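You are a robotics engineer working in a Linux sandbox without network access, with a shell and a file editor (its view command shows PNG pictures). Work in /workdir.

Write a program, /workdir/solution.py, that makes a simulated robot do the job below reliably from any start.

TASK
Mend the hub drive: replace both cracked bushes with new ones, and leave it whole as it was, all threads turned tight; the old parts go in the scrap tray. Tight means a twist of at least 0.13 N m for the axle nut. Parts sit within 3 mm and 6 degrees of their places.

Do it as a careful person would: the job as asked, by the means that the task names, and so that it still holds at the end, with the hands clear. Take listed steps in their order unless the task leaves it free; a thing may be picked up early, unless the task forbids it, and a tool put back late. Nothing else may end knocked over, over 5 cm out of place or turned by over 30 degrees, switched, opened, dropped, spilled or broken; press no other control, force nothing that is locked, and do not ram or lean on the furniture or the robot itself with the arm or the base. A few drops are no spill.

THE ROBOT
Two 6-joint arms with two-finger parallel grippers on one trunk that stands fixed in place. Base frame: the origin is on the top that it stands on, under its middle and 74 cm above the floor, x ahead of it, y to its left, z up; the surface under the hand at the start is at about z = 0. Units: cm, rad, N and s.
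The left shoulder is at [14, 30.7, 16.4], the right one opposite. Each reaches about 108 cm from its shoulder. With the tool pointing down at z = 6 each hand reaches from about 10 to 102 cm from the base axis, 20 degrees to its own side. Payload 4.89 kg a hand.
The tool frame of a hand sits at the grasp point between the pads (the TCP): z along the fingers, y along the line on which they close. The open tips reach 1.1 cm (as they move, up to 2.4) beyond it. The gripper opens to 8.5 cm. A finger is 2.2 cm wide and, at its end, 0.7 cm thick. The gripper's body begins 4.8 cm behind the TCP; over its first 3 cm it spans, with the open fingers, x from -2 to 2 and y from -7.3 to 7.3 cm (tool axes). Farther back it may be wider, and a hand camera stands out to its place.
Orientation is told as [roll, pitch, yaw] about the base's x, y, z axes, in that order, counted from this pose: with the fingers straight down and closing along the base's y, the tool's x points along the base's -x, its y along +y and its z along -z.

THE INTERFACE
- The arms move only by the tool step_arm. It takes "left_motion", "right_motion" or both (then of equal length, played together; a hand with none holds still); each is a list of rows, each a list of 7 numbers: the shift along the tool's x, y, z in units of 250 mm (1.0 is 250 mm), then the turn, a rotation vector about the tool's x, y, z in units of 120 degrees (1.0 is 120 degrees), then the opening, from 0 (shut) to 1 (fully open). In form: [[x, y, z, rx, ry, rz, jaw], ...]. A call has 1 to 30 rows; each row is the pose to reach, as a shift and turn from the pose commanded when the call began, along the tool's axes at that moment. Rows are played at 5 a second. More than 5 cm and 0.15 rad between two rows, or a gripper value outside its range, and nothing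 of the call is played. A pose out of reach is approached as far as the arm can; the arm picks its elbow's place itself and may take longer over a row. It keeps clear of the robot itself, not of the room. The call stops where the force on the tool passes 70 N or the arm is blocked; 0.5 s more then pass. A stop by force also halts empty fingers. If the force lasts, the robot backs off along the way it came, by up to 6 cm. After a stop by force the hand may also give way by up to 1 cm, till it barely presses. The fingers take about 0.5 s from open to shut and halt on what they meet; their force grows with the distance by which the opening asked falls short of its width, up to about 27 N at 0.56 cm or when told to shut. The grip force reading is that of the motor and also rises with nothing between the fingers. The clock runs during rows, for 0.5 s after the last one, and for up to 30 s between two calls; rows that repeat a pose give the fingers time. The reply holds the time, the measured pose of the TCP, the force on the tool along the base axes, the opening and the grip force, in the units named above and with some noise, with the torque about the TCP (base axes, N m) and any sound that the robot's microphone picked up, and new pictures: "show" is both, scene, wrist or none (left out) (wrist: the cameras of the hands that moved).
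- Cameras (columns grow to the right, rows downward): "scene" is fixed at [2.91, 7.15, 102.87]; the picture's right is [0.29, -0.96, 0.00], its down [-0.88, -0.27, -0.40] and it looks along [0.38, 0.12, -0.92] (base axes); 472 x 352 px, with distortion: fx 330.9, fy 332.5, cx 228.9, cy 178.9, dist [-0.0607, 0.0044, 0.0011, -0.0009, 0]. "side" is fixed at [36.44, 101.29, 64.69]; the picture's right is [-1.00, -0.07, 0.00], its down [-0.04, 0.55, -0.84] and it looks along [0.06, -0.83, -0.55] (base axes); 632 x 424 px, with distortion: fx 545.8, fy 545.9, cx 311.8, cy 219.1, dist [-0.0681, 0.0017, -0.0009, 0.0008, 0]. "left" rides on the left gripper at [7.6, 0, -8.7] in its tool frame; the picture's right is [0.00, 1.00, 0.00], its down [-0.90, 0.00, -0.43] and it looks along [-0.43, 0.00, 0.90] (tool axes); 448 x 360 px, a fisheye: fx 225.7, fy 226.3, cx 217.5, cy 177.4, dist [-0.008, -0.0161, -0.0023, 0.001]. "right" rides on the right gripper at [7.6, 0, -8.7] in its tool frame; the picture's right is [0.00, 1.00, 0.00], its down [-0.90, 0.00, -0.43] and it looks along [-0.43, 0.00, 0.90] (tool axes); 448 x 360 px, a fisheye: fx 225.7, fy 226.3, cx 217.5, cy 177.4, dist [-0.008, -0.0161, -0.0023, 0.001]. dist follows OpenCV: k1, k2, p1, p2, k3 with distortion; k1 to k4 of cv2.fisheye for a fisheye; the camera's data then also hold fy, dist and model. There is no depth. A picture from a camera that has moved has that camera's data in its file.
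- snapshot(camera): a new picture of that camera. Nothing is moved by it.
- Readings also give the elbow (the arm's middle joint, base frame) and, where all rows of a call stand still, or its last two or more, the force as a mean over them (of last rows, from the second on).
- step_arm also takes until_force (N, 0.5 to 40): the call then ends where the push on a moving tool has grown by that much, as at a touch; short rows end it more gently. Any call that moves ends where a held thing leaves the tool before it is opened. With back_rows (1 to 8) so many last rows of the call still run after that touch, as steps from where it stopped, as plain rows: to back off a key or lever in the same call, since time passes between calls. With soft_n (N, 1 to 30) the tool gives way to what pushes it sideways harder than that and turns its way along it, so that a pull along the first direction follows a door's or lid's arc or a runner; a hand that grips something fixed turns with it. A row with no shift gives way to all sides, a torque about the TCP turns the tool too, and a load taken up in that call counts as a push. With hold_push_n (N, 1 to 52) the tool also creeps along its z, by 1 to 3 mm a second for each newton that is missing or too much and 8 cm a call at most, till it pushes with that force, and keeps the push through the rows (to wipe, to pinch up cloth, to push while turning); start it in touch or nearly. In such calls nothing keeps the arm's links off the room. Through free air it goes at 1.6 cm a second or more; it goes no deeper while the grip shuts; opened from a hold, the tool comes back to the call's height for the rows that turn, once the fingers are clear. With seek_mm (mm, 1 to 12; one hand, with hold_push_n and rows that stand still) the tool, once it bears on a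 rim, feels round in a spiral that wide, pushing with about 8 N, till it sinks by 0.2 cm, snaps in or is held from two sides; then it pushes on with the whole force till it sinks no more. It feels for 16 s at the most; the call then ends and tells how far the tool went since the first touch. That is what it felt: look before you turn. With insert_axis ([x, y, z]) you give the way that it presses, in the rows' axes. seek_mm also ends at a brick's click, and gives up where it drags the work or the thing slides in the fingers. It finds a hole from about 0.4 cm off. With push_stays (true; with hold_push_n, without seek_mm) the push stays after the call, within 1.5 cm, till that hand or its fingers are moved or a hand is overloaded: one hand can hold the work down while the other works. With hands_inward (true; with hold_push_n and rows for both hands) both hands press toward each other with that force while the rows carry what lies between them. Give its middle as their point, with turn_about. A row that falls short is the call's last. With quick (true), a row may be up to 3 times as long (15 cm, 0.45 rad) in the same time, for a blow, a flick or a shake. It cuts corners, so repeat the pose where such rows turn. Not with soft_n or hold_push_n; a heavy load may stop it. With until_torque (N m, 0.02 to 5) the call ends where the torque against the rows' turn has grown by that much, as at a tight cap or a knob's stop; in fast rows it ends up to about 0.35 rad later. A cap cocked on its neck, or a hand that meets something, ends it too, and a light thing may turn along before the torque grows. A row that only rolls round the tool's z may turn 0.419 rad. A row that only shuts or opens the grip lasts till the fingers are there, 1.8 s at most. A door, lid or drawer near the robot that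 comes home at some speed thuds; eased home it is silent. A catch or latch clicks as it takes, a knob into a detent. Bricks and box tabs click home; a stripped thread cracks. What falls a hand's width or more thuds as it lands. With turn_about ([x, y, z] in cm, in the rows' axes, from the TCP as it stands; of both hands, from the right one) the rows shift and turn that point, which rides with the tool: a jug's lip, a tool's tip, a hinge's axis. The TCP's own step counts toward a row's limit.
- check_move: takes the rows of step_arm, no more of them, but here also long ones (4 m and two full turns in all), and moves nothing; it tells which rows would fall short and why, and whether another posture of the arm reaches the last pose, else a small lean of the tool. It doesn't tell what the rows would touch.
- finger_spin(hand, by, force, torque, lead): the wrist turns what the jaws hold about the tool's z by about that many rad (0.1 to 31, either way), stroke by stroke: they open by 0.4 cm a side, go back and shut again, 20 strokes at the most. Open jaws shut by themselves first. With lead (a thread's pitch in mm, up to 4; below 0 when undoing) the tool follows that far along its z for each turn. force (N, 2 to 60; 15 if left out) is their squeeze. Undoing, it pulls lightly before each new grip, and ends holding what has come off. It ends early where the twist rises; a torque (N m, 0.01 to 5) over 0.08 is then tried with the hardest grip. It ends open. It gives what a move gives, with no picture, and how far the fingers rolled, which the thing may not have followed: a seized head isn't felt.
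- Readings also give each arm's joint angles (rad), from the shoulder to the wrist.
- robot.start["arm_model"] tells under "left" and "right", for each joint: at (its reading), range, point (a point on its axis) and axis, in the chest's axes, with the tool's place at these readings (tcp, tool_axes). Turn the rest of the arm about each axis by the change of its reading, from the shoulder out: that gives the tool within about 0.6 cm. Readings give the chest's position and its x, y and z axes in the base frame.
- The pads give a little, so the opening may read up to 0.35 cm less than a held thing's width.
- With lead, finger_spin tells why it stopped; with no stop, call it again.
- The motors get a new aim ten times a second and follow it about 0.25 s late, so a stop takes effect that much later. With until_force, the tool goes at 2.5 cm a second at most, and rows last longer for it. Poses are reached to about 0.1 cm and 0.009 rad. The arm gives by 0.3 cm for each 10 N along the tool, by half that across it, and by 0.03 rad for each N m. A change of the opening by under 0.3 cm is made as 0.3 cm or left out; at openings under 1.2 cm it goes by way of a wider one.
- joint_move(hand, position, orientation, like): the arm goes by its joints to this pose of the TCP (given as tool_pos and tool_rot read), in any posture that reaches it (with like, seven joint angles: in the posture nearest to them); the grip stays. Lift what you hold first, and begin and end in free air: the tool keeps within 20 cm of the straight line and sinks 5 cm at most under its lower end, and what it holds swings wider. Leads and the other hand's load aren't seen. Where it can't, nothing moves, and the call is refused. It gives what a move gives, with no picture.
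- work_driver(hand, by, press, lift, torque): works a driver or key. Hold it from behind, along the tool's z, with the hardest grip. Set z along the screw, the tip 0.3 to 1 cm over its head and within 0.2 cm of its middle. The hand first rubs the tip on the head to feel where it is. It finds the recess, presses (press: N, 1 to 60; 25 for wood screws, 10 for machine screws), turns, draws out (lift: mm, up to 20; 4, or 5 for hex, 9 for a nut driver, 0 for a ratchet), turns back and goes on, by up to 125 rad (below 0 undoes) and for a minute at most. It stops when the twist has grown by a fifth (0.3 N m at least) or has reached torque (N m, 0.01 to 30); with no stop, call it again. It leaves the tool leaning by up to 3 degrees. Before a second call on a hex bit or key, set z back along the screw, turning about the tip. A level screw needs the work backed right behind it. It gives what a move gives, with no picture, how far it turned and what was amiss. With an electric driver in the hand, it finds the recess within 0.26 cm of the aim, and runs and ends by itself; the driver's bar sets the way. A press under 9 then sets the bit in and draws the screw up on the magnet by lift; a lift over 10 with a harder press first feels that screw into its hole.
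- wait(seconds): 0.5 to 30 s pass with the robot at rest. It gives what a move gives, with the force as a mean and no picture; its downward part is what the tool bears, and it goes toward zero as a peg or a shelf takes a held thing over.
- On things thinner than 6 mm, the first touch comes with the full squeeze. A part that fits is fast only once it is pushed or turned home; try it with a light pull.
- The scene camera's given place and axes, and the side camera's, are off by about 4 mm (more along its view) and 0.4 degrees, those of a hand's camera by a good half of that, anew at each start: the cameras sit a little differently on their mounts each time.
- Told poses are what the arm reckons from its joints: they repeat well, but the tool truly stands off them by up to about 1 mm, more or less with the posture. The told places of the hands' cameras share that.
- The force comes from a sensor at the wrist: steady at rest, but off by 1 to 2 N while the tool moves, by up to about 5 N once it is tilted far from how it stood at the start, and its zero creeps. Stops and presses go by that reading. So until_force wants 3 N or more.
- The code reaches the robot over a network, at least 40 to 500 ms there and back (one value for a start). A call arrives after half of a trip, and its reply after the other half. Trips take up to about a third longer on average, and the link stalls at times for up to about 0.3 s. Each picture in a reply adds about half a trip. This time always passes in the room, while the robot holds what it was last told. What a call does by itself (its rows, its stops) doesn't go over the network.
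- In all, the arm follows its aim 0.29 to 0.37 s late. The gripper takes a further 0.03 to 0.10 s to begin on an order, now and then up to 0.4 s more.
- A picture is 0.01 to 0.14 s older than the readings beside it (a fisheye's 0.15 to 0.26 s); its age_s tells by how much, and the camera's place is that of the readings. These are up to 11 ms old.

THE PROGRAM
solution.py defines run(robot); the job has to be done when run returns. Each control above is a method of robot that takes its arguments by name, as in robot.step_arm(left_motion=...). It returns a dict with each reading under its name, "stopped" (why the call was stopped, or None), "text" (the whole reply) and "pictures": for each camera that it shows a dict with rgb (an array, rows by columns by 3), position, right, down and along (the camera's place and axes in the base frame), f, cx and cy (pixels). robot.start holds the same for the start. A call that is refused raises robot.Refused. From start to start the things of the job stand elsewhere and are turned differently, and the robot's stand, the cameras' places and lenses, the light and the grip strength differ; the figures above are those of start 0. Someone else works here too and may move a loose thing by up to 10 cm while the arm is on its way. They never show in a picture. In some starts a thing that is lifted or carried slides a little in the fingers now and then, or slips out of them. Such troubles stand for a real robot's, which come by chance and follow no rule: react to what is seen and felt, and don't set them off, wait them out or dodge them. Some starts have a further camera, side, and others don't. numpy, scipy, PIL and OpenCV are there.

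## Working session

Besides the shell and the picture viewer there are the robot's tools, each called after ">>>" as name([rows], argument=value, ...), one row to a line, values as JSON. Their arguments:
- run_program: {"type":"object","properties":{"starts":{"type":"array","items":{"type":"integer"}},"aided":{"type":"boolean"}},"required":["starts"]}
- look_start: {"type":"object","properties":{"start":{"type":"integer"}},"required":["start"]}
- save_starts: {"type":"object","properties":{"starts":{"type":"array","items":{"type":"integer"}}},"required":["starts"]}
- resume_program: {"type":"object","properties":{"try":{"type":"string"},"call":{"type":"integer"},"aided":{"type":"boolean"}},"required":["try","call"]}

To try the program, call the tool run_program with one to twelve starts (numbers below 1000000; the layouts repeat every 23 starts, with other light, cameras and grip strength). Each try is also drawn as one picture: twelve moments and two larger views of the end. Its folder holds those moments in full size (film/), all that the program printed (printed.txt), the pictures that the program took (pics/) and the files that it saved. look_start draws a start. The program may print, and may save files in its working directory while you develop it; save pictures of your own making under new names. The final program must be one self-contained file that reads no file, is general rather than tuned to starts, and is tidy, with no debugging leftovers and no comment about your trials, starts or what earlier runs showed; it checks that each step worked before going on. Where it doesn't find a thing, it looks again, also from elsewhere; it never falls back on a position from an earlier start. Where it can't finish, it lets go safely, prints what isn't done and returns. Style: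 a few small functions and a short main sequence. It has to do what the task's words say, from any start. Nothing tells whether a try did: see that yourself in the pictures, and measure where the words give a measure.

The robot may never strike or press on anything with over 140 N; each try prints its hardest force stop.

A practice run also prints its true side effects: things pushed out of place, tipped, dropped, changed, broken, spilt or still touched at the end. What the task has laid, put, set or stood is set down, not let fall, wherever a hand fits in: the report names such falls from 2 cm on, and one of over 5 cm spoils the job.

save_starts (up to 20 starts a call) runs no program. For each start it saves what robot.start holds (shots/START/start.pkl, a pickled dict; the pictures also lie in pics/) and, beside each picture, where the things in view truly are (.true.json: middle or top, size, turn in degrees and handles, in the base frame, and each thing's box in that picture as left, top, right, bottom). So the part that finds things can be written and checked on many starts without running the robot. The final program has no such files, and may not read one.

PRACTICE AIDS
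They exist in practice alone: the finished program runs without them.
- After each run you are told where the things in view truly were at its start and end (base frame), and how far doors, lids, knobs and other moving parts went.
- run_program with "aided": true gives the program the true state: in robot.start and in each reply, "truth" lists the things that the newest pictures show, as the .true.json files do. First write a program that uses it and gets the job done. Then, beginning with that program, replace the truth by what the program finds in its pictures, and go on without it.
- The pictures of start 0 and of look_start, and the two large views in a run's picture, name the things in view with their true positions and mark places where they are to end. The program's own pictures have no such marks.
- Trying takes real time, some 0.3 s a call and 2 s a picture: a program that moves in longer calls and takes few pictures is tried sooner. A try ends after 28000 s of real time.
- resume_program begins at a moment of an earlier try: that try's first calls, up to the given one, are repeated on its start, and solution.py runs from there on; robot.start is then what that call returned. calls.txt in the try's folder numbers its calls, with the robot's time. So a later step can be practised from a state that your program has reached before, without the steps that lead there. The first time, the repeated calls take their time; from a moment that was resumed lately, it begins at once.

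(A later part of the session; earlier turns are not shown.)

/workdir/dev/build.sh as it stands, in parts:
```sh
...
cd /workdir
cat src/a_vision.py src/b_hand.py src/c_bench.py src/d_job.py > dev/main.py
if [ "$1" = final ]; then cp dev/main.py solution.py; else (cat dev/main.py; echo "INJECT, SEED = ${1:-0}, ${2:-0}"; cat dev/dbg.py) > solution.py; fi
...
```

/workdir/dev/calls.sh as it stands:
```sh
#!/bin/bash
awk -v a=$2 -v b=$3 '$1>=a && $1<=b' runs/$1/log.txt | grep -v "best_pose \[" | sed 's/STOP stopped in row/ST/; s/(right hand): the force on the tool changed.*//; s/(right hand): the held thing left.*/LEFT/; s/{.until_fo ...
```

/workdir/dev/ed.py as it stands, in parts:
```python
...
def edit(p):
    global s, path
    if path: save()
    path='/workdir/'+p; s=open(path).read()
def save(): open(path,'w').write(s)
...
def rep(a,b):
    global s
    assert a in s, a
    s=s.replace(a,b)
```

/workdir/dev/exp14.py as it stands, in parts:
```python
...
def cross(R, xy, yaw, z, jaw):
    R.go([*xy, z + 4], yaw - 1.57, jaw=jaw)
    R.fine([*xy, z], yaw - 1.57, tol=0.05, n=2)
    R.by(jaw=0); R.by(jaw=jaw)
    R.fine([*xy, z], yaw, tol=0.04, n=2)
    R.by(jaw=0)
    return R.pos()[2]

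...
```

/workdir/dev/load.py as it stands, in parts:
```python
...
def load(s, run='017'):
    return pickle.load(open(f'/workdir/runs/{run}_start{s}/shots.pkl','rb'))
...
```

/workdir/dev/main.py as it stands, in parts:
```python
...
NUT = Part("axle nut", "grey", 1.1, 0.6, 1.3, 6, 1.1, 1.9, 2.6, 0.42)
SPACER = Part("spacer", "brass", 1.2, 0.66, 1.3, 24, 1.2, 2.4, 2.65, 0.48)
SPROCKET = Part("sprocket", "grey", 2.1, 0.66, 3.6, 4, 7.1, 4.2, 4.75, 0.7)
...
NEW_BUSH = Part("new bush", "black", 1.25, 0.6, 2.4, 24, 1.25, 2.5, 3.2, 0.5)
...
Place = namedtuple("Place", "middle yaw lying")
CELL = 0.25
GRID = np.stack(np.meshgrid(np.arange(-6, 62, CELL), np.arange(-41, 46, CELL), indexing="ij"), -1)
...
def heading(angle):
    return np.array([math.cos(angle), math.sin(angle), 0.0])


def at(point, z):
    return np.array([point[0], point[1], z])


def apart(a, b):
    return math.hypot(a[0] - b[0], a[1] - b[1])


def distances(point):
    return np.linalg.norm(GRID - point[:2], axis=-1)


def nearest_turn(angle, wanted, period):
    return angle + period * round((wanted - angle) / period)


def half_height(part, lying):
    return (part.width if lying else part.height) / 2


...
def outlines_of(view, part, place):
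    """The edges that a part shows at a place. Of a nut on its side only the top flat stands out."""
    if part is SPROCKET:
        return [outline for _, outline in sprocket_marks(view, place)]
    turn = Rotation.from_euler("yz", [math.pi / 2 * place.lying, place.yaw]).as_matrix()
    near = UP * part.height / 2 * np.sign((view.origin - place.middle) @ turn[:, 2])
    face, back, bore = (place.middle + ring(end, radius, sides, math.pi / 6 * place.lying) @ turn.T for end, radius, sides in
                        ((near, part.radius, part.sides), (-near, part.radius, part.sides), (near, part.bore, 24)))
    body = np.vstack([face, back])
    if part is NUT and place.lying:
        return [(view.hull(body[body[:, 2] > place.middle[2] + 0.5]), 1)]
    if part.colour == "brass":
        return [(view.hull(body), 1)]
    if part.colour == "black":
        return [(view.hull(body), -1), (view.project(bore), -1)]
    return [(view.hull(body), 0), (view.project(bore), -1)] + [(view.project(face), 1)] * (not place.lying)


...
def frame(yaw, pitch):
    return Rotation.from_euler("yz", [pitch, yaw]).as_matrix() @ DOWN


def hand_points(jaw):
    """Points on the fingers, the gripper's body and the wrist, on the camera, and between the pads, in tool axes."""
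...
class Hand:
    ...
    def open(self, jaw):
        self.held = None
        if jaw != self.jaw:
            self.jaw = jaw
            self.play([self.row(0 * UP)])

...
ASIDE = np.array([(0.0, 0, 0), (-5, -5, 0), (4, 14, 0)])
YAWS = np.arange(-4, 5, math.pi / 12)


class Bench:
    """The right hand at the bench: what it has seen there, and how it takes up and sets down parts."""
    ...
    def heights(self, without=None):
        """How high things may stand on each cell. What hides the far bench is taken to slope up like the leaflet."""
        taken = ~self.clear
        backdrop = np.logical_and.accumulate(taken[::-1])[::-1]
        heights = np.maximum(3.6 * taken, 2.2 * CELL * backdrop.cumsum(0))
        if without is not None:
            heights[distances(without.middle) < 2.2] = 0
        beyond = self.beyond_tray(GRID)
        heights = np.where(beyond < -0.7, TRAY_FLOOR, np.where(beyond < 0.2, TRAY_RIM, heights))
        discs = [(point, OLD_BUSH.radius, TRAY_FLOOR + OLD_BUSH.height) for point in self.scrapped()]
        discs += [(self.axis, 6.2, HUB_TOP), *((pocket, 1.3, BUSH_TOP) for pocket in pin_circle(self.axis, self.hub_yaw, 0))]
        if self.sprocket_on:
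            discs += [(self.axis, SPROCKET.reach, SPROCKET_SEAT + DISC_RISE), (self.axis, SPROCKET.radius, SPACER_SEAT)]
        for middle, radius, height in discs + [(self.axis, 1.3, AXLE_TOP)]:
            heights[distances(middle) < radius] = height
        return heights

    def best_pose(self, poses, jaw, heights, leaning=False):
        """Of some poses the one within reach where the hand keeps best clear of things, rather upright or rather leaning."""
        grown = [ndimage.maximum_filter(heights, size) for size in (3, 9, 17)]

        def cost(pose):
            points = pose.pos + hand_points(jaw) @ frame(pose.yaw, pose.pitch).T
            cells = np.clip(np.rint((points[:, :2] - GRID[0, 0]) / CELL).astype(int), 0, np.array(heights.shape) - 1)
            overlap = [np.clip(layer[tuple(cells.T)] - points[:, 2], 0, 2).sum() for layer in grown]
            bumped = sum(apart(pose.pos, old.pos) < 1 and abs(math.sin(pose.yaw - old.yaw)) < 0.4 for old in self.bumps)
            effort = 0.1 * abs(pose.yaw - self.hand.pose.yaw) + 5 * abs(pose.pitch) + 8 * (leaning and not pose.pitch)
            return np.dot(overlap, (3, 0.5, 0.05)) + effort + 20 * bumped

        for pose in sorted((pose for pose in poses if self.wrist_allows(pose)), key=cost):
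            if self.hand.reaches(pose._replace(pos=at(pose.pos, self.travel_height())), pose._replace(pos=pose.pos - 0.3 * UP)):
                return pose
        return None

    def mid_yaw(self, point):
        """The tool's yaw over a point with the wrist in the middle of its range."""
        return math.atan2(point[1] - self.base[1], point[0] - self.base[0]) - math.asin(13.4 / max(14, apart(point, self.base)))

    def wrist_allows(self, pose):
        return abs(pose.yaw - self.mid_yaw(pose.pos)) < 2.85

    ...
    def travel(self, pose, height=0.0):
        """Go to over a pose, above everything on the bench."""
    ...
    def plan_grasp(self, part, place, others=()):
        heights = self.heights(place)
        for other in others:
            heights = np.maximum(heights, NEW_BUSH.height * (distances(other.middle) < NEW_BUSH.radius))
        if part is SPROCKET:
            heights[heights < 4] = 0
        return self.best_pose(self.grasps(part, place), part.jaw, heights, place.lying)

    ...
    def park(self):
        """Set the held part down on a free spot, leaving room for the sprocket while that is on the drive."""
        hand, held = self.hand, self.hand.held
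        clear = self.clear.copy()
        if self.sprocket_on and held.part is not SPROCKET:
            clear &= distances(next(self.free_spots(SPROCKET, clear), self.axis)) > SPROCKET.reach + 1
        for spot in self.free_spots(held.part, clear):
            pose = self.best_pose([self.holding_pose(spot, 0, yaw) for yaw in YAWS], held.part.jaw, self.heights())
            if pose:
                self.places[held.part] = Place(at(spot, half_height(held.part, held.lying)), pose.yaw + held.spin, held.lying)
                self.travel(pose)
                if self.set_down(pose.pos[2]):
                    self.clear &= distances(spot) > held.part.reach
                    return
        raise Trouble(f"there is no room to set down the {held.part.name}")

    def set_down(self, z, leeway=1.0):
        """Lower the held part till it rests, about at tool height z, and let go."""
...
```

```bash
cd /workdir && dev/calls.sh 038_start131 158 181 190; echo; dev/calls.sh 038_start133 228 248 190
```

```text
 158 304 . r [31.44, 7.95, 17.32] [0.003, 0.0, 0.004] F [-0.6, -0.6, -0.3] Tz 0.0 gap 4.29 
 158 304 TEST axle nut Place(middle=array([31.03, -3.81, 0.95]), yaw=np.float64(1.56), lying=True) [31.01 -5.79 0.95]
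 158 304 > fetch axle nut
 158 304 > pick axle nut Pl([30.95 -9.66 0.65],0.00,False)
 158 304 > look_down axle nut Pl([30.95 -9.66 0.65],0.00,False)
 159 304 < best_pose Po([30.95 -9.66 2.6 ],0.00,0)
 160 306 . r [30.92, -9.62, 17.2] [0.0, 0.0, -0.002] F [-1.1, -0.2, 0.2] Tz 0.0 gap 4.29 
 161 308 . r [30.92, -9.62, 17.19] [0.0, 0.0, -0.003] F [-0.8, -0.1, 0.2] Tz 0.01 gap 3.57 
 162 308 . PIC 162
 162 308 . TRUE axle nut (31.1, -3.8, 1.0) 76.0 90
 162 308 . TRUE new bush (31.1, -5.7, 1.2) -142.0 0
 162 308 > seen axle nut [view] [30.95 -9.66 0.65]
 162 308 < seen [Pl([31. -3.79 0.95],1.46,True)]
 162 308 < look_down Pl([31. -3.79 0.95],1.46,True)
 162 308 > look_down axle nut Pl([31. -3.79 0.95],1.46,True)
 163 308 < best_pose Po([31. -3.79 2.9 ],1.46,0)
 164 312 . r [30.99, -3.76, 17.26] [0.0, 0.004, 1.466] F [-0.4, -0.7, -0.5] Tz 0.0 gap 3.57 
 165 312 . PIC 165
 165 312 < look_down Pl([30.97 -3.85 0.95],1.50,True)
 165 312 > reach_for axle nut Pl([30.97 -3.85 0.95],1.50,True)
 165 312 > neighbours Pl([30.97 -3.85 0.95],1.50,True)
 165 312 > seen new bush [view] [30.97 -3.85 0.95]
 165 312 < seen [Pl([31.05 -5.8 1.2 ],0.00,False),Pl([11.33 -3.38 1.2 ],0.00,False)]
 165 312 < neighbours [Pl([17.25 -0.25 0.65],0.00,False),Pl([31.05 -5.8 1.2 ],0.00,False),Pl([11.33 -3.38 1.2 ],0.00,False)]
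 166 312 < best_pose Po([30.89 -5.07 2.56],-1.64,0.85)
 167 317 . r [30.89, -5.01, 17.28] [0.0, 0.752, -1.267] F [-1.4, 2.7, -0.3] Tz -0.07 gap 3.57 
 168 319 . r [30.93, -5.06, 17.23] [-0.005, 0.85, -1.646] F [-3.2, 2.7, -1.3] Tz -0.37 gap 3.57 
 169 324 . r [31.0, -5.06, 5.82] [-0.003, 0.85, -1.644] F [-3.3, 2.4, -0.9] Tz -0.38 gap 3.57 uf6 
 170 324 . PIC 170
 170 324 fit axle nut [Pl([30.97 -3.86 0.95],1.47,True),0.99] from Pl([30.97 -3.85 0.95],1.50,True)
 171 326 . r [30.8, -5.09, 5.72] [0.003, 0.85, -1.671] F [-2.8, 2.2, -1.3] Tz -0.33 gap 3.57 
 172 328 . r [30.81, -5.08, 2.56] [0.003, 0.85, -1.672] F [-2.8, 2.7, -0.4] Tz -0.33 gap 3.57 uf6 
 172 328 > take_hold axle nut Pl([30.97 -3.86 0.95],1.47,True)
 173 329 . r [30.81, -5.08, 2.58] [0.005, 0.85, -1.671] F [-3.1, 2.8, 0.9] Tz -0.37 gap 2.2 
 173 329 < take_hold True
 173 329 < reach_for True
 173 329 < pick True
 173 329 > park
 174 329 < best_pose Po([19.11 7.85 2.39],-0.60,-0.35)
 175 332 . r [30.86, -5.02, 17.42] [0.003, 0.85, -1.672] F [-2.4, 2.4, -2.0] Tz -0.3 gap 2.2 
 176 335 . r [19.15, 7.87, 17.46] [0.0, -0.348, -0.595] F [-1.4, -1.7, -1.1] Tz 0.11 gap 2.2 
 176 335 > set_down 2.39
 177 342 . r [19.2, 7.86, 3.69] [0.0, -0.347, -0.597] F [-2.0, -1.5, -0.9] Tz 0.13 gap 2.2 uf6 
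 178 344 . r [19.18, 7.85, 2.7] [0.0, -0.347, -0.597] F [-1.3, -1.3, -0.7] Tz 0.14 gap 2.2 uf4 ST 10 
 179 346 . r [19.18, 7.85, 2.69] [0.0, -0.347, -0.597] F [-1.4, -1.7, -1.4] Tz 0.13 gap 3.6 
 180 347 . r [19.1, 7.85, 5.06] [0.0, -0.347, -0.597] F [-1.3, -1.4, -1.3] Tz 0.1 gap 3.6 
 180 347 < set_down True
 180 347 > pick axle nut Pl([20. 7.25 0.65],2.54,False)
 180 347 > look_down axle nut Pl([20. 7.25 0.65],2.54,False)
 181 347 < best_pose Po([20. 7.25 2.6 ],0.45,0)

 228 411 . r [33.62, 24.15, 5.77] [0.005, 0.854, 0.169] F [-0.6, 2.5, -0.3] Tz 0.24 gap 3.57 
 229 413 . r [33.62, 24.22, 3.55] [0.005, 0.854, 0.169] F [-0.9, 2.4, -0.9] Tz 0.21 gap 3.57 uf6 ST 7 
 229 413 < reach_for False
 229 413 > look_down axle nut Pl([32.38 23.94 0.95],0.16,True)
 230 413 < best_pose Po([32.61 24.56 3.07],1.21,0.30)
 231 416 . r [33.53, 24.23, 17.25] [0.005, 0.854, 0.169] F [-0.7, 3.3, -2.1] Tz 0.31 gap 3.57 
 232 419 . r [32.63, 24.55, 17.27] [-0.005, 0.305, 1.206] F [0.5, 0.9, 0.1] Tz -0.02 gap 3.57 
 233 419 . PIC 233
 233 419 . TRUE new bush (34.5, 25.1, 1.2) 135.0 0
 233 419 < look_down Pl([32.38 23.95 0.95],0.16,True)
 233 419 > reach_for axle nut Pl([32.38 23.95 0.95],0.16,True)
 233 419 > neighbours Pl([32.38 23.95 0.95],0.16,True)
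 233 419 > seen new bush [view] [32.38 23.95 0.95]
 233 419 < seen [Pl([34.57 24.94 1.2 ],0.00,False)]
 233 419 < neighbours [Pl([42.5 1.75 0.65],-0.53,False),Pl([34.57 24.94 1.2 ],0.00,False)]
 234 419 < best_pose Po([33.59 24.14 2.56],0.16,0.85)
 235 422 . r [33.6, 24.16, 17.22] [0.007, 0.85, 0.168] F [-1.1, 2.5, -0.6] Tz 0.23 gap 3.57 
 236 428 . r [33.56, 24.13, 5.79] [0.007, 0.85, 0.168] F [0.3, 2.3, -0.6] Tz 0.2 gap 3.57 uf6 
 237 428 . PIC 237
 237 428 fit axle nut [Pl([32.39 23.97 0.95],0.15,True),0.99] from Pl([32.38 23.95 0.95],0.16,True)
 238 429 . r [33.67, 24.15, 5.8] [-0.007, 0.85, 0.147] F [-1.2, 2.9, -1.0] Tz 0.28 gap 3.57 
 239 432 . r [33.66, 24.19, 2.48] [-0.007, 0.85, 0.147] F [-0.5, 2.5, -0.4] Tz 0.24 gap 3.57 uf6 
 239 432 > take_hold axle nut Pl([32.39 23.97 0.95],0.15,True)
 240 433 . r [33.66, 24.19, 2.49] [-0.007, 0.85, 0.147] F [-0.1, 2.1, 0.1] Tz 0.19 gap 2.21 
 240 433 < take_hold True
 240 433 < reach_for True
 240 433 < pick True
 240 433 > park
 241 433 < best_pose Po([40.57 24.47 2.41],-1.64,-0.35)
 242 436 . r [33.61, 24.11, 17.45] [-0.003, 0.847, 0.149] F [-0.1, 2.7, -1.4] Tz 0.23 gap 2.21 
 243 440 . r [40.56, 24.46, 17.45] [0.0, -0.353, -1.649] F [0.2, 0.5, 0.4] Tz -0.03 gap 2.21 
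 243 440 > set_down 2.41
 244 446 . r [40.58, 24.5, 3.68] [-0.001, -0.351, -1.647] F [0.6, 0.3, 0.7] Tz -0.03 gap 2.21 uf6 
 245 449 . r [40.58, 24.49, 2.78] [-0.001, -0.351, -1.647] F [0.8, 0.5, 0.9] Tz -0.06 gap 2.21 uf4 ST 10 
 246 450 . r [40.58, 24.49, 2.77] [-0.001, -0.351, -1.647] F [0.9, 0.4, 0.9] Tz -0.05 gap 3.59 
 247 451 . r [40.56, 24.49, 5.01] [-0.001, -0.351, -1.647] F [0.7, 0.7, -0.1] Tz -0.06 gap 3.59 
 247 451 < set_down True
 247 451 > pick axle nut Pl([40.5 23.5 0.65],-1.64,False)
 247 451 > look_down axle nut Pl([40.5 23.5 0.65],-1.64,False)
 248 451 < best_pose Po([40.5 23.5 2.6],-1.64,0)
```

```bash
cd /workdir && dev/calls.sh 038_start132 371 400 170 | grep -v "TRUE\|PIC"; echo ...; dev/calls.sh 038_start132 500 700 150 | grep -v "TRUE\|PIC\|\. check" | grep -v "^[0-9]* [0-9]* \. r.*gap [0-9.]* *$" | head -60
```

```text
 371 750 . r [31.52, 2.97, 17.29] [0.003, 0.0, 0.002] F [0.1, 0.6, 0.1] Tz 0.0 gap 4.22 
 371 750 TEST spacer Place(middle=array([33.86, -8.5 , 1.2 ]), yaw=np.float64(-1.1415926535897931), lying=True) [35.78 -9.93 1.2 ]
 371 750 > fetch spacer
 371 750 > pick spacer Pl([32.07 -5.94 0.65],0.00,False)
 371 750 > look_down spacer Pl([32.07 -5.94 0.65],0.00,False)
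 372 750 < best_pose Po([32.24 -6.57 2.77],1.83,-0.30)
 373 754 . r [32.23, -6.51, 17.23] [0.001, -0.304, 1.834] F [-0.2, 1.8, 0.4] Tz -0.01 gap 4.22 
 374 755 . r [32.22, -6.51, 17.23] [0.001, -0.304, 1.833] F [-0.1, 1.8, 0.4] Tz 0.0 gap 4.22 
 375 755 > seen spacer [view] [32.07 -5.94 0.65]
 375 755 < seen [Pl([33.81 -8.48 1.2 ],2.06,True)]
 375 755 < look_down Pl([33.81 -8.48 1.2 ],-1.08,True)
 375 755 > look_down spacer Pl([33.81 -8.48 1.2 ],-1.08,True)
 376 755 < best_pose Po([34.37 -8.83 3.32],2.58,-0.30)
 377 758 . r [34.39, -8.95, 17.28] [0.002, -0.299, 2.585] F [-0.3, 1.7, 1.0] Tz 0.06 gap 4.22 
 378 758 < look_down Pl([33.73 -8.41 1.2 ],-0.98,True)
 378 758 > reach_for spacer Pl([33.73 -8.41 1.2 ],-0.98,True)
 378 758 > neighbours Pl([33.73 -8.41 1.2 ],-0.98,True)
 378 758 > seen new bush [view] [33.73 -8.41 1.2 ]
 378 758 < seen [Pl([35.73 -9.73 1.2 ],0.00,False),Pl([ 20.43 -26.56 1.2 ],0.00,False)]
 378 758 < neighbours [Pl([35.73 -9.73 1.2 ],0.00,False),Pl([ 20.43 -26.56 1.2 ],0.00,False)]
 379 758 . check right hand would fall short: row 3, 4 (row 3: joint 6 at its end (1 is at the shoulder); short by 0.3 cm and 1
 380 758 . check right hand would fall short: row 3, 4 (row 3: joint 6 at its end (1 is at the shoulder); short by 0.1 cm and 1
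 381 758 < best_pose Po([34.29 -9.24 2.78],2.16,-0.35)
 382 760 . r [34.3, -9.14, 17.19] [0.005, -0.347, 2.157] F [-0.1, 1.7, 0.9] Tz 0.04 gap 4.22 
 383 765 . r [34.33, -9.16, 6.05] [0.004, -0.348, 2.159] F [-0.4, 1.7, 1.5] Tz 0.04 gap 4.22 uf6 
 384 765 fit spacer [Pl([33.77 -8.56 1.2 ],-1.04,True),0.68] from Pl([33.73 -8.41 1.2 ],-0.98,True)
 385 766 . r [34.28, -9.37, 5.96] [-0.002, -0.354, 2.161] F [-0.5, 1.7, 1.0] Tz 0.03 gap 4.22 
 386 768 . r [34.37, -9.39, 2.81] [-0.002, -0.354, 2.161] F [-0.7, 1.5, 0.9] Tz 0.01 gap 4.22 uf6 
 386 768 > take_hold spacer Pl([33.77 -8.56 1.2 ],-1.04,True)
 387 770 . r [34.37, -9.39, 2.82] [-0.002, -0.354, 2.161] F [-0.9, 1.8, 1.3] Tz 0.01 gap 2.38 
 387 770 < take_hold True
 387 770 < reach_for True
 387 770 < pick True
 387 770 > park
 388 770 < best_pose Po([42.79 10.87 2.19],1.76,0.85)
 389 772 . r [34.25, -9.4, 17.48] [-0.002, -0.354, 2.161] F [-0.1, 1.0, 0.0] Tz 0.02 gap 2.38 
 390 775 . r [42.85, 10.85, 17.48] [-0.009, 0.85, 1.745] F [1.6, 1.0, -0.9] Tz -0.14 gap 2.38 
 390 775 > set_down 2.19
 391 782 . r [42.82, 10.81, 3.46] [-0.009, 0.848, 1.745] F [1.6, 1.3, -0.4] Tz -0.15 gap 2.38 uf6 
 392 784 . r [42.82, 10.88, 2.55] [-0.009, 0.848, 1.745] F [1.5, 1.5, 0.0] Tz -0.15 gap 2.38 uf4 ST 9 
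 393 785 . r [42.83, 10.88, 2.55] [-0.009, 0.848, 1.745] F [1.6, 1.3, 0.3] Tz -0.13 gap 4.09 
 394 786 . r [42.84, 10.87, 4.91] [-0.009, 0.847, 1.745] F [1.8, 1.3, -0.3] Tz -0.16 gap 4.09 
 394 786 < set_down True
 394 786 > pick spacer Pl([43. 9.75 0.65],-1.44,False)
 394 786 > look_down spacer Pl([43. 9.75 0.65],-1.44,False)
 395 786 < best_pose Po([43. 9.75 2.65],-0.13,0)
 396 789 . r [42.83, 10.88, 17.18] [-0.009, 0.847, 1.745] F [1.6, 1.7, -0.3] Tz -0.17 gap 4.09 
 397 793 . r [43.04, 9.75, 17.31] [-0.004, 0.0, -0.135] F [0.0, 1.2, 0.3] Tz -0.01 gap 4.09 
 398 793 > seen spacer [view] [43. 9.75 0.65]
 398 793 < seen []
 398 793 < pick False
 398 793 > survey [0. 0. 0.]
 399 795 . r [43.03, 9.77, 28.94] [-0.004, 0.0, -0.133] F [0.5, 1.0, -0.2] Tz -0.02 gap 4.09 
 400 796 . r [43.03, 9.77, 28.93] [-0.004, 0.0, -0.133] F [0.6, 1.0, 0.0] Tz -0.02 gap 8.51 
...
 500 1018 . r [31.44, 14.77, 28.96] [-0.004, 0.0, -1.04] F [0.3, 0.4, -0.6] Tz 0.0 gap 3.56 
 501 1020 . r [31.45, 14.77, 28.95] [-0.004, 0.0, -1.04] F [0.5, 0.3, -0.5] Tz -0.01 gap 8.51 
 502 1023 . r [37.86, -18.0, 29.08] [-0.003, 0.101, -0.005] F [0.1, 1.1, 0.4] Tz 0.03 gap 8.51 
 504 1026 . r [38.0, 10.01, 29.05] [0.002, 0.098, 0.002] F [0.5, 0.6, 0.4] Tz 0.02 gap 8.51 
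 506 1028 . r [25.99, 13.98, 29.04] [0.0, 0.347, -0.005] F [0.6, 0.8, 0.8] Tz 0.07 gap 8.51 
 508 1030 . r [26.08, -9.95, 28.97] [-0.005, 0.353, 0.0] F [-0.2, 1.4, 1.1] Tz 0.09 gap 8.51 
 509 1030 < tray_in [[16.85 -4.23 0. ],[-0.2 0.98 0. ]]
 509 1030 < tray_in [[16.28 -3.98 0. ],[-0.18 0.98 0. ]]
 509 1030 < tray_in [[16.1 -3.91 0. ],[-0.18 0.98 0. ]]
 509 1030 < tray_in [[16.15 -4.12 0. ],[-0.18 0.98 0. ]]
 509 1030 > fetch new bush
 509 1030 > seen new bush [view,view,view,view] [31.53 3. 0. ]
 509 1030 < seen [Pl([43.12 10.51 1.25],1.42,True),Pl([ 20.29 -26.56 1.2 ],0.00,False)]
 509 1030 > pick new bush Pl([43.12 10.51 1.25],1.42,True)
 509 1030 > look_down new bush Pl([43.12 10.51 1.25],1.42,True)
 510 1030 < best_pose Po([43.12 10.51 3.25],0.90,0)
 511 1034 . r [43.11, 10.52, 17.34] [0.005, -0.002, 0.899] F [0.3, 0.7, 0.3] Tz 0.01 gap 8.51 
 512 1035 . r [43.12, 10.53, 17.33] [0.005, -0.002, 0.899] F [0.3, 0.6, 0.5] Tz 0.01 gap 4.29 
 513 1035 < look_down Pl([43. 10.15 1.25],1.80,True)
 513 1035 > reach_for new bush Pl([43. 10.15 1.25],1.80,True)
 513 1035 > neighbours Pl([43. 10.15 1.25],1.80,True)
 513 1035 > seen new bush [view] [43. 10.15 1.25]
 513 1035 < seen [Pl([43.01 10.15 1.25],1.78,True)]
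 513 1035 < neighbours [Pl([31.22 14.54 0.95],-0.88,True)]
 514 1035 < best_pose Po([42.78 11.11 2.78],-1.34,-0.35)
 515 1040 . r [42.73, 11.13, 17.27] [0.002, -0.349, -1.342] F [1.3, 0.7, -0.1] Tz -0.07 gap 4.29 
 516 1045 . r [42.74, 11.09, 5.98] [0.002, -0.349, -1.342] F [0.8, 1.0, 0.0] Tz -0.01 gap 4.29 uf6 
 517 1045 fit new bush [Pl([42.61 10.5 1.25],1.74,True),0.47] from Pl([43. 10.15 1.25],1.80,True)
 518 1046 . r [42.43, 11.46, 5.98] [0.002, -0.349, -1.342] F [1.1, 0.2, 0.1] Tz -0.03 gap 4.29 
 519 1048 . r [42.4, 11.43, 2.76] [0.002, -0.349, -1.342] F [0.8, 0.6, 0.2] Tz -0.03 gap 4.29 uf6 
 519 1048 > take_hold new bush Pl([42.61 10.5 1.25],1.74,True)
 520 1050 . r [42.4, 11.43, 2.77] [0.002, -0.349, -1.342] F [0.8, 0.4, 0.2] Tz -0.02 gap 2.31 
 520 1050 < take_hold True
 520 1050 < reach_for True
 520 1050 < pick True
 520 1050 > park
 521 1050 < best_pose Po([38.1 15.64 2.64],0.97,0.85)
 522 1052 . r [42.45, 11.49, 18.04] [0.002, -0.349, -1.342] F [1.3, 0.5, -1.0] Tz -0.07 gap 2.31 
 523 1057 . r [38.04, 15.67, 18.04] [-0.002, 0.858, 0.967] F [1.1, 1.4, 0.7] Tz 0.07 gap 2.31 
 523 1057 > set_down 2.64
 524 1064 . r [38.08, 15.7, 3.9] [-0.002, 0.857, 0.967] F [1.0, 1.2, 1.2] Tz 0.08 gap 2.31 uf6 
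 525 1065 . r [38.08, 15.69, 3.69] [-0.003, 0.857, 0.967] F [1.3, 1.3, 1.7] Tz 0.05 gap 2.31 uf4 ST 4 
 525 1065 < set_down False
 526 1065 < best_pose Po([19.3 9.8 2.64],1.76,0.85)
 527 1068 . r [38.14, 15.65, 18.07] [-0.002, 0.857, 0.967] F [1.2, 1.5, 0.2] Tz 0.06 gap 2.31 
 528 1070 . r [19.34, 9.75, 18.04] [-0.002, 0.852, 1.763] F [1.9, 1.1, -0.8] Tz -0.17 gap 2.31 
 528 1070 > set_down 2.64
 529 1076 . r [19.32, 9.75, 3.92] [-0.002, 0.852, 1.763] F [1.9, 1.0, -0.7] Tz -0.17 gap 2.31 uf6 
 530 1078 . r [19.25, 9.77, 3.71] [-0.002, 0.852, 1.763] F [2.1, 0.6, 0.5] Tz -0.17 gap 2.31 uf4 ST 4 
 530 1078 < set_down False
 531 1078 < best_pose Po([22.05 14.55 2.64],1.76,0.85)
 532 1080 . r [19.28, 9.75, 17.99] [-0.002, 0.852, 1.763] F [2.1, 1.0, -1.4] Tz -0.2 gap 2.31 
 533 1082 . r [22.09, 14.51, 18.07] [-0.003, 0.848, 1.754] F [1.7, 0.7, -0.3] Tz -0.14 gap 2.31 
 533 1082 > set_down 2.64
 534 1088 . r [22.08, 14.49, 3.92] [-0.003, 0.848, 1.754] F [2.0, 0.9, -0.4] Tz -0.18 gap 2.31 uf6 
 535 1090 . r [22.08, 14.5, 3.69] [-0.003, 0.848, 1.754] F [1.6, 0.8, 0.3] Tz -0.14 gap 2.31 uf4 ST 5 
 535 1090 < set_down False
 536 1090 < best_pose Po([42.7 -7.3 2.64],-1.38,0.85)
 537 1092 . r [22.07, 14.53, 18.08] [-0.003, 0.848, 1.754] F [1.8, 0.8, -1.4] Tz -0.18 gap 2.31 
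 538 1098 . r [40.27, -4.66, 18.02] [-0.011, 0.855, -1.014] F [-0.8, 2.2, 0.9] Tz 0.04 gap 2.31 
```

```bash
cd /workdir && python - <<'EOF'
import pickle,glob,numpy as np
np.set_printoptions(precision=2,suppress=True)
f=sorted(glob.glob('shots/*/start.pkl'))[0]
s=pickle.load(open(f,'rb'))
m=s['arm_model']['right']
for k,v in m.items(): print(k,np.array(v))
print(s['right_tool_pos'],s['right_tool_rot'],s['chest position'] if 'chest position' in s else [k for k in s])
EOF
dev/calls.sh 038_start132 193 225 170 | grep -v "PIC" | head -70; dev/calls.sh 038_start132 668 696 200 | grep "STOP\|ST \|best_pose"
```

```text
at [0.53 0.16 0.   1.27 1.44 1.57 0.53]
range [[-2.97  2.97]
 [-1.66  1.95]
 [ 0.    0.  ]
 [ 0.03  2.86]
 [-1.15  4.76]
 [-2.97  2.97]
 [-3.05  3.05]]
point [[  6.   -42.     0.  ]
 [ -0.97 -30.09   0.  ]
 [ -0.97 -30.09   0.  ]
 [ 11.66 -37.88  41.93]
 [ 45.2  -18.27  47.12]
 [ 38.79  -7.3   47.12]
 [ 47.42  -2.26  37.12]]
axis [[ 0.    0.    1.  ]
 [-0.5   0.86  0.  ]
 [ 0.    0.    0.  ]
 [-0.5   0.86  0.  ]
 [ 0.5  -0.86  0.  ]
 [-0.86 -0.5   0.  ]
 [-0.    0.   -1.  ]]
slides [False False False False False False False]
tcp [47.41 -2.25 22.91]
tool_axes [[-1. -0.  0.]
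 [-0.  1.  0.]
 [-0.  0. -1.]]
[47.43, -2.24, 39.31] [0.0, 0.0, 0.0] [-0.0, 0.0, 16.38]
 193 359 . r [31.45, 2.98, 17.22] [0.0, 0.004, 0.0] F [0.3, 0.8, 0.2] Tz -0.01 gap 4.22 
 193 359 TEST axle nut Place(middle=array([32.33, 14.3 , 0.95]), yaw=np.float64(0.92), lying=True) [33.53 15.87 0.95]
 193 359 > fetch axle nut
 193 359 > pick axle nut Pl([32.75 26.98 0.65],0.00,False)
 193 359 > look_down axle nut Pl([32.75 26.98 0.65],0.00,False)
 194 359 < best_pose Po([32.75 26.98 2.6 ],0.00,0)
 195 361 . r [32.87, 27.05, 17.32] [0.0, -0.005, 0.001] F [0.4, 0.3, 0.4] Tz 0.0 gap 4.22 
 196 362 . r [32.87, 27.05, 17.3] [0.0, -0.005, 0.001] F [0.2, 0.2, 0.6] Tz -0.01 gap 3.53 
 197 362 . TRUE new bush (29.0, 0.4, 7.9) -90.0 0
 197 362 . TRUE new bush (33.6, 15.9, 1.2) 49.0 0
 197 362 > seen axle nut [view] [32.75 26.98 0.65]
 197 362 < seen [Pl([32.34 14.28 0.95],0.88,True)]
 197 362 < look_down Pl([32.34 14.28 0.95],0.88,True)
 197 362 > look_down axle nut Pl([32.34 14.28 0.95],0.88,True)
 198 362 < best_pose Po([32.76 14.78 3.07],0.88,0.30)
 199 365 . r [32.76, 14.74, 17.25] [0.002, 0.3, 0.874] F [0.5, 1.0, 1.5] Tz 0.03 gap 3.53 
 200 365 < look_down Pl([32.37 14.25 0.95],0.96,True)
 200 365 > reach_for axle nut Pl([32.37 14.25 0.95],0.96,True)
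 200 365 > neighbours Pl([32.37 14.25 0.95],0.96,True)
 200 365 > seen new bush [view] [32.37 14.25 0.95]
 200 365 < seen [Pl([33.64 15.93 1.2 ],0.00,False)]
 200 365 < neighbours [Pl([42.75 -8. 0.65],-0.01,False),Pl([33.64 15.93 1.2 ],0.00,False)]
 201 365 < best_pose Po([33.07 15.26 2.56],0.96,0.85)
 202 367 . r [33.03, 15.25, 17.23] [0.0, 0.85, 0.962] F [0.6, 1.1, 1.4] Tz 0.1 gap 3.56 
 203 373 . r [33.02, 15.21, 5.8] [0.0, 0.85, 0.962] F [0.9, 1.1, 1.8] Tz 0.07 gap 3.53 uf6 
 204 373 fit axle nut [Pl([32.38 14.36 0.95],0.95,True),0.99] from Pl([32.37 14.25 0.95],0.96,True)
 205 374 . r [33.07, 15.39, 5.72] [0.0, 0.85, 0.953] F [0.9, 1.1, 1.4] Tz 0.08 gap 3.56 
 206 376 . r [33.07, 15.42, 2.56] [0.0, 0.85, 0.953] F [0.9, 1.0, 1.8] Tz 0.07 gap 3.53 uf6 
 206 376 > take_hold axle nut Pl([32.38 14.36 0.95],0.95,True)
 207 377 . r [33.07, 15.43, 2.58] [0.0, 0.85, 0.953] F [0.7, 1.1, 2.5] Tz 0.1 gap 2.24 
 207 377 < take_hold True
 207 377 < reach_for True
 207 377 < pick True
 207 377 > park
 208 377 < best_pose Po([39.05 15.29 2.42],-1.38,-0.35)
 209 380 . r [33.05, 15.42, 17.46] [0.0, 0.85, 0.953] F [0.9, 1.2, 0.9] Tz 0.06 gap 2.24 
 210 385 . r [39.09, 15.26, 17.43] [-0.002, -0.354, -1.384] F [0.5, 0.6, 0.0] Tz -0.02 gap 2.24 
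 210 385 > set_down 2.42
 211 391 . r [39.13, 15.3, 3.77] [-0.002, -0.352, -1.384] F [0.7, 0.6, 0.1] Tz -0.03 gap 2.24 uf6 
 212 394 . r [39.14, 15.33, 2.73] [-0.002, -0.352, -1.384] F [0.9, 0.4, 0.0] Tz -0.04 gap 2.24 uf4 ST 10 
 213 395 . r [39.14, 15.33, 2.73] [-0.002, -0.352, -1.384] F [0.7, 0.7, 0.5] Tz -0.03 gap 3.56 
 214 396 . r [39.1, 15.29, 5.09] [-0.002, -0.352, -1.384] F [0.9, 0.8, -0.3] Tz -0.05 gap 3.56 
 214 396 < set_down True
 214 396 > pick axle nut Pl([39.25 14.25 0.65],-1.39,False)
 214 396 > look_down axle nut Pl([39.25 14.25 0.65],-1.39,False)
 215 396 < best_pose Po([39.25 14.25 2.6 ],-1.39,0)
 216 398 . r [39.1, 15.27, 17.17] [-0.002, -0.352, -1.384] F [1.0, 0.5, -0.2] Tz -0.06 gap 3.56 
 217 400 . r [39.28, 14.31, 17.26] [0.0, 0.002, -1.386] F [-0.1, 0.3, 0.6] Tz 0.0 gap 3.56 
 218 400 . TRUE axle nut (39.3, 14.5, 0.7) -19.0 0
 218 400 . TRUE new bush (39.2, 14.3, 2.5) -169.0 90
 218 400 > seen axle nut [view] [39.25 14.25 0.65]
 218 400 < seen []
 218 400 < pick False
 218 400 > survey [0. 0. 0.]
 219 402 . r [39.23, 14.25, 29.04] [0.0, 0.0, -1.386] F [0.0, 0.6, 0.0] Tz -0.02 gap 3.56 
 220 403 . r [39.23, 14.25, 29.03] [0.0, 0.0, -1.386] F [0.0, 0.5, 0.0] Tz -0.02 gap 8.51 
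 221 406 . r [38.06, -18.02, 28.96] [0.0, 0.101, 0.003] F [0.0, 1.2, 0.5] Tz 0.01 gap 8.51 
 223 409 . r [38.02, 10.1, 28.97] [0.002, 0.1, 0.001] F [0.2, 0.5, 0.4] Tz 0.02 gap 8.51 
 225 411 . r [26.02, 13.9, 29.07] [0.0, 0.346, 0.0] F [-0.1, 0.8, 1.1] Tz 0.06 gap 8.51 
 671 1413 . r [21.62, 25.72, 3.67] [0.006, 0.85, 0.714] F [0.8, 1.6, 2.4] Tz 0.15 gap 2.31 uf4 ST 5 
 672 1413 < best_pose Po([ 50.82 -13.83 2.64],-0.07,0.85)
 674 1420 . r [50.88, -13.78, 18.09] [0.002, 0.852, -0.07] F [-0.2, 1.7, 2.0] Tz 0.23 gap 2.31 ST 16 (right hand): the arm was blocked (hand on something outside); the commanded pose is now the
 677 1429 . r [50.79, -13.82, 3.66] [0.002, 0.852, -0.07] F [-0.2, 2.0, 2.9] Tz 0.26 gap 2.31 uf4 ST 4 
 678 1429 < best_pose Po([ 53.45 -10.81 2.64],-0.86,0.85)
 682 1442 . r [53.48, -10.78, 3.68] [-0.004, 0.852, -0.86] F [-0.3, 1.6, 2.5] Tz 0.05 gap 2.31 uf4 ST 4 
 683 1442 < best_pose Po([29.7 27.19 2.64],-0.86,0.85)
 687 1456 . r [29.75, 27.17, 3.68] [-0.003, 0.852, -0.86] F [-0.5, 1.7, 2.8] Tz 0.09 gap 2.31 uf4 ST 5 
 688 1456 < best_pose Po([36.47 26.79 2.64],-1.12,0.85)
 692 1468 . r [36.84, 26.82, 3.72] [0.017, 0.854, -1.114] F [-0.4, 1.7, 1.1] Tz 0.01 gap 2.31 uf4 ST 8 
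 693 1468 < best_pose Po([ 46.22 -18.71 2.64],-1.12,0.85)
 694 1469 . r [36.82, 26.83, 3.97] [0.023, 0.854, -1.112] F [-0.8, 1.7, 0.7] Tz -0.04 gap 2.31 ST 2 (right hand): the arm was blocked (hand on something outside); the commanded pose is now the 
```

View /workdir/runs/038_start132/film.png

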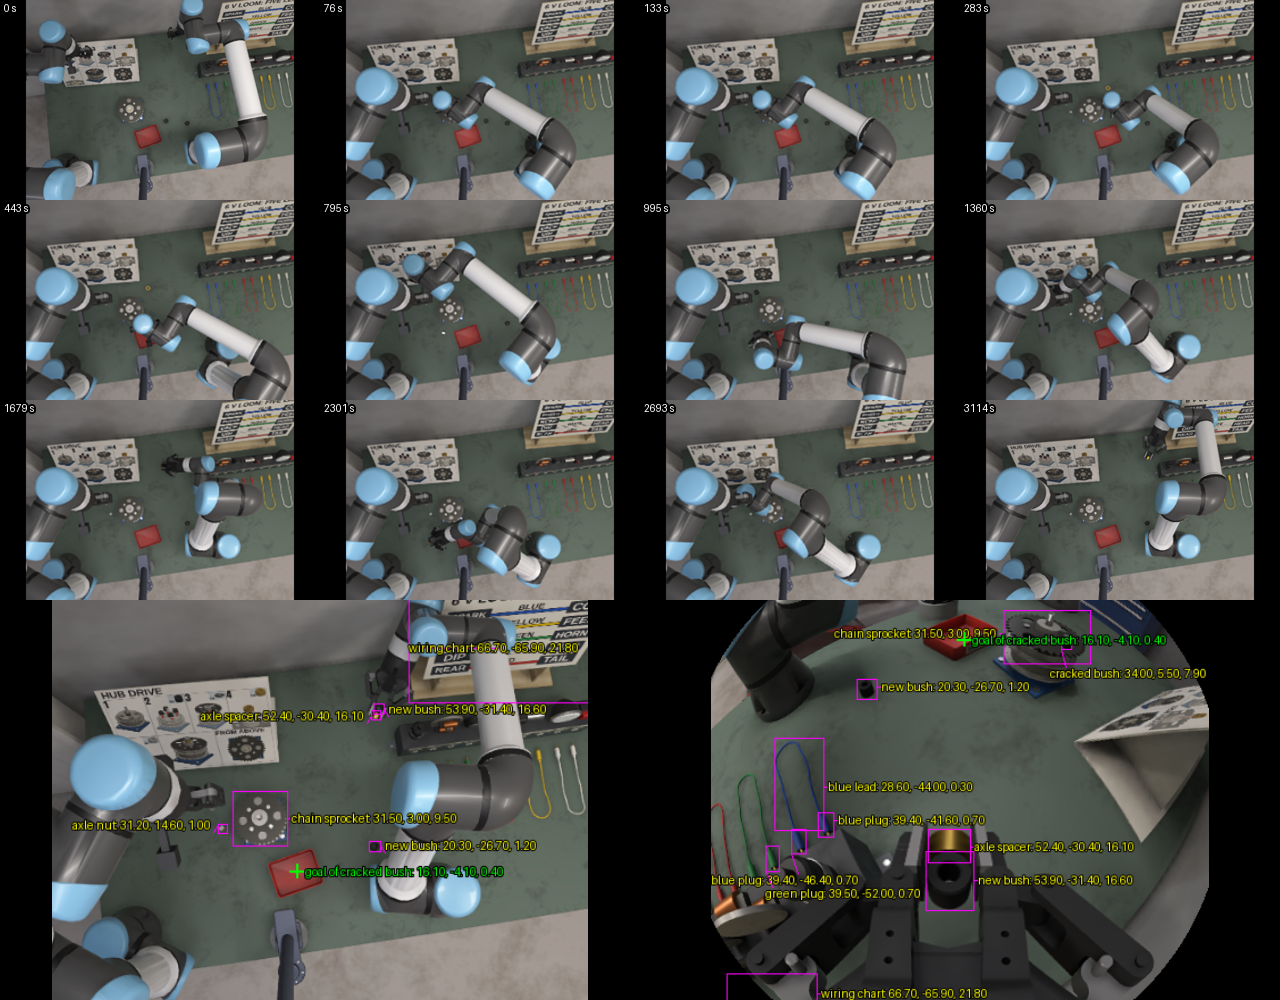

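```bash
cd /workdir && PYTHONPATH=dev:$PYTHONPATH python - <<'EOF'
from ed import *
edit('src/a_vision.py')
rep('''def nearest_turn(angle, wanted, period):''','''def cells(points):
    """The grid's cells under some points, as an index."""
    return tuple(np.clip(np.rint((points[:, :2] - GRID[0, 0]) / CELL).astype(int), 0, np.array(GRID.shape[:2]) - 1).T)


def nearest_turn(angle, wanted, period):''')
save()
edit('src/c_bench.py')
rep('''        heights = np.maximum(3.6 * taken, 2.2 * CELL * backdrop.cumsum(0))
''','''        heights = np.maximum(3.6 * taken, 2.2 * CELL * backdrop.cumsum(0))
        heights[-1] = WALL
''')
rep('''YAWS = np.arange(-4, 5, math.pi / 12)
''','''YAWS = np.arange(-4, 5, math.pi / 12)
WALL = 50
''')
rep('''        grown = [ndimage.maximum_filter(heights, size) for size in (3, 9, 17)]

        def cost(pose):
            points = pose.pos + hand_points(jaw) @ frame(pose.yaw, pose.pitch).T
            cells = np.clip(np.rint((points[:, :2] - GRID[0, 0]) / CELL).astype(int), 0, np.array(heights.shape) - 1)
            overlap = [np.clip(layer[tuple(cells.T)] - points[:, 2], 0, 2).sum() for layer in grown]
''','''        *grown, wide = (ndimage.maximum_filter(heights, size) for size in (3, 9, 17, 37))

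        def cost(pose):
            points = pose.pos + hand_points(jaw) @ frame(pose.yaw, pose.pitch).T
            overlap = [np.clip(layer[cells(points)] - points[:, 2], 0, 2).sum() for layer in grown]
''')
rep('''        for pose in sorted((pose for pose in poses if self.wrist_allows(pose)), key=cost):
''','''        def roomy(pose):
            housings = self.wrist_housings(pose)
            return self.wrist_allows(pose) and np.all(wide[cells(housings)] < housings[:, 2] - 6)

        for pose in sorted(filter(roomy, poses), key=cost):
''')
rep('''    def wrist_allows(self, pose):
''','''    def wrist_housings(self, pose):
        """Points along the links between the forearm and the gripper."""
        along = frame(pose.yaw, pose.pitch)[:, 2]
        middle = pose.pos - 24.2 * along
        side = heading(self.mid_yaw(middle) - math.pi / 2)
        back = np.cross(along, side)
        return middle + np.array([(-2, 0), (5, 0), (10, -2), (10, 6), (10, 14)]) @ [back / np.linalg.norm(back), side]

    def wrist_allows(self, pose):
''')
rep('''            heights = np.maximum(heights, NEW_BUSH.height * (distances(other.middle) < NEW_BUSH.radius))
''','''            heights = np.maximum(heights, 5 * (distances(other.middle) < 1))
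''')
rep('''        if part is SPROCKET:
            heights[heights < 4] = 0
''','''        if part is SPROCKET:
            heights[heights < 6] = 0
''')
rep('''        """Set the held part down on a free spot, leaving room for the sprocket while that is on the drive."""
        hand, held = self.hand, self.hand.held
''','''        """Set the held part down on a free spot, leaving room for the sprocket while that is on the drive.

        If it touches too early at one spot after another, it hangs lower in the fingers than reckoned.
        """
        held, leeways = self.hand.held, [1.0, 1.8, 3.0]
''')
rep('''            if pose:
                self.places[held.part] = Place(at(spot, half_height(held.part, held.lying)), pose.yaw + held.spin, held.lying)
                self.travel(pose)
                if self.set_down(pose.pos[2]):
                    self.clear &= distances(spot) > held.part.reach
                    return
''','''            if pose:
                self.places[held.part] = Place(at(spot, half_height(held.part, held.lying)), pose.yaw + held.spin, held.lying)
                self.travel(pose)
                if self.set_down(pose.pos[2], leeways.pop(0)):
                    self.clear &= distances(spot) > held.part.reach
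                    return
            if not leeways:
                break
''')
save()
EOF
dev/build.sh
cat > dev/t_nb.py <<'EOF'
import sys; sys.path.insert(0,'dev')
from main import *
import collections
class R:
    start={"arm_model":{"right":{"point":[[6,-42,0]]}},"right_joint angles":[0.5,0,0,0,0,0,0.5],"right_tool_rot":[0,0,0],"right_tool_pos":[30,0,20]}
b=Bench(R()); b.axis=np.array([31.5,8,0]); b.hand.reaches=lambda *p: True
rng=np.random.default_rng(0); st=collections.Counter()
for n in range(240):
    part,lying=[(NUT,1),(NUT,0),(SPACER,1),(SPACER,0),(NEW_BUSH,1),(NEW_BUSH,0)][n%6]
    while True:
        p=np.array([rng.uniform(14,44),rng.uniform(-20,28),half_height(part,lying)])
        if apart(p,b.axis)>10: break
    yaw=rng.uniform(0,3.14); way=rng.uniform(0,6.28)
    c,s=abs(math.cos(way-yaw)),abs(math.sin(way-yaw))
    gap=1.25+rng.uniform(0,0.8)+(part.height/2*c+part.radius*s*0.9 if lying else part.radius)
    o=Place(at(p+gap*heading(way),1.2),0,False); pl=Place(p,yaw,bool(lying))
    b.clear=(GRID[...,0]<50)&(distances(p)>1.5)&(distances(o.middle)>1.5)
    pose=b.plan_grasp(part,pl,[o])
    if not pose: st[part.name,lying,'none']+=1; continue
    F=frame(pose.yaw,pose.pitch)
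    loc=(np.array([at(o.middle,z) for z in np.linspace(0,2.4,7)])-pose.pos)@F
    half=4.25*part.jaw
    cover=((abs(loc[:,0])<1.1+0.25)&(loc[:,2]<2.4+.25)&(abs(loc[:,1])<1.0)).any()
    hit=(np.hypot(np.maximum(abs(loc[:,0])-1.1,0),np.maximum(abs(abs(loc[:,1])-half-0.35)-0.35,0))<1.1)&(loc[:,2]<2.4)
    st[part.name,lying,'cover' if cover else 'hit' if hit.any() else 'ok']+=1
for k,v in sorted(st.items()): print(k,v)
EOF
python dev/t_nb.py
```

```text
1070 dev/main.py
('axle nut', 0, 'hit') 2
('axle nut', 0, 'ok') 38
('axle nut', 1, 'cover') 1
('axle nut', 1, 'hit') 16
('axle nut', 1, 'ok') 23
('new bush', 0, 'ok') 40
('new bush', 1, 'hit') 4
('new bush', 1, 'ok') 36
('spacer', 0, 'hit') 1
('spacer', 0, 'ok') 39
('spacer', 1, 'hit') 22
('spacer', 1, 'ok') 18
```

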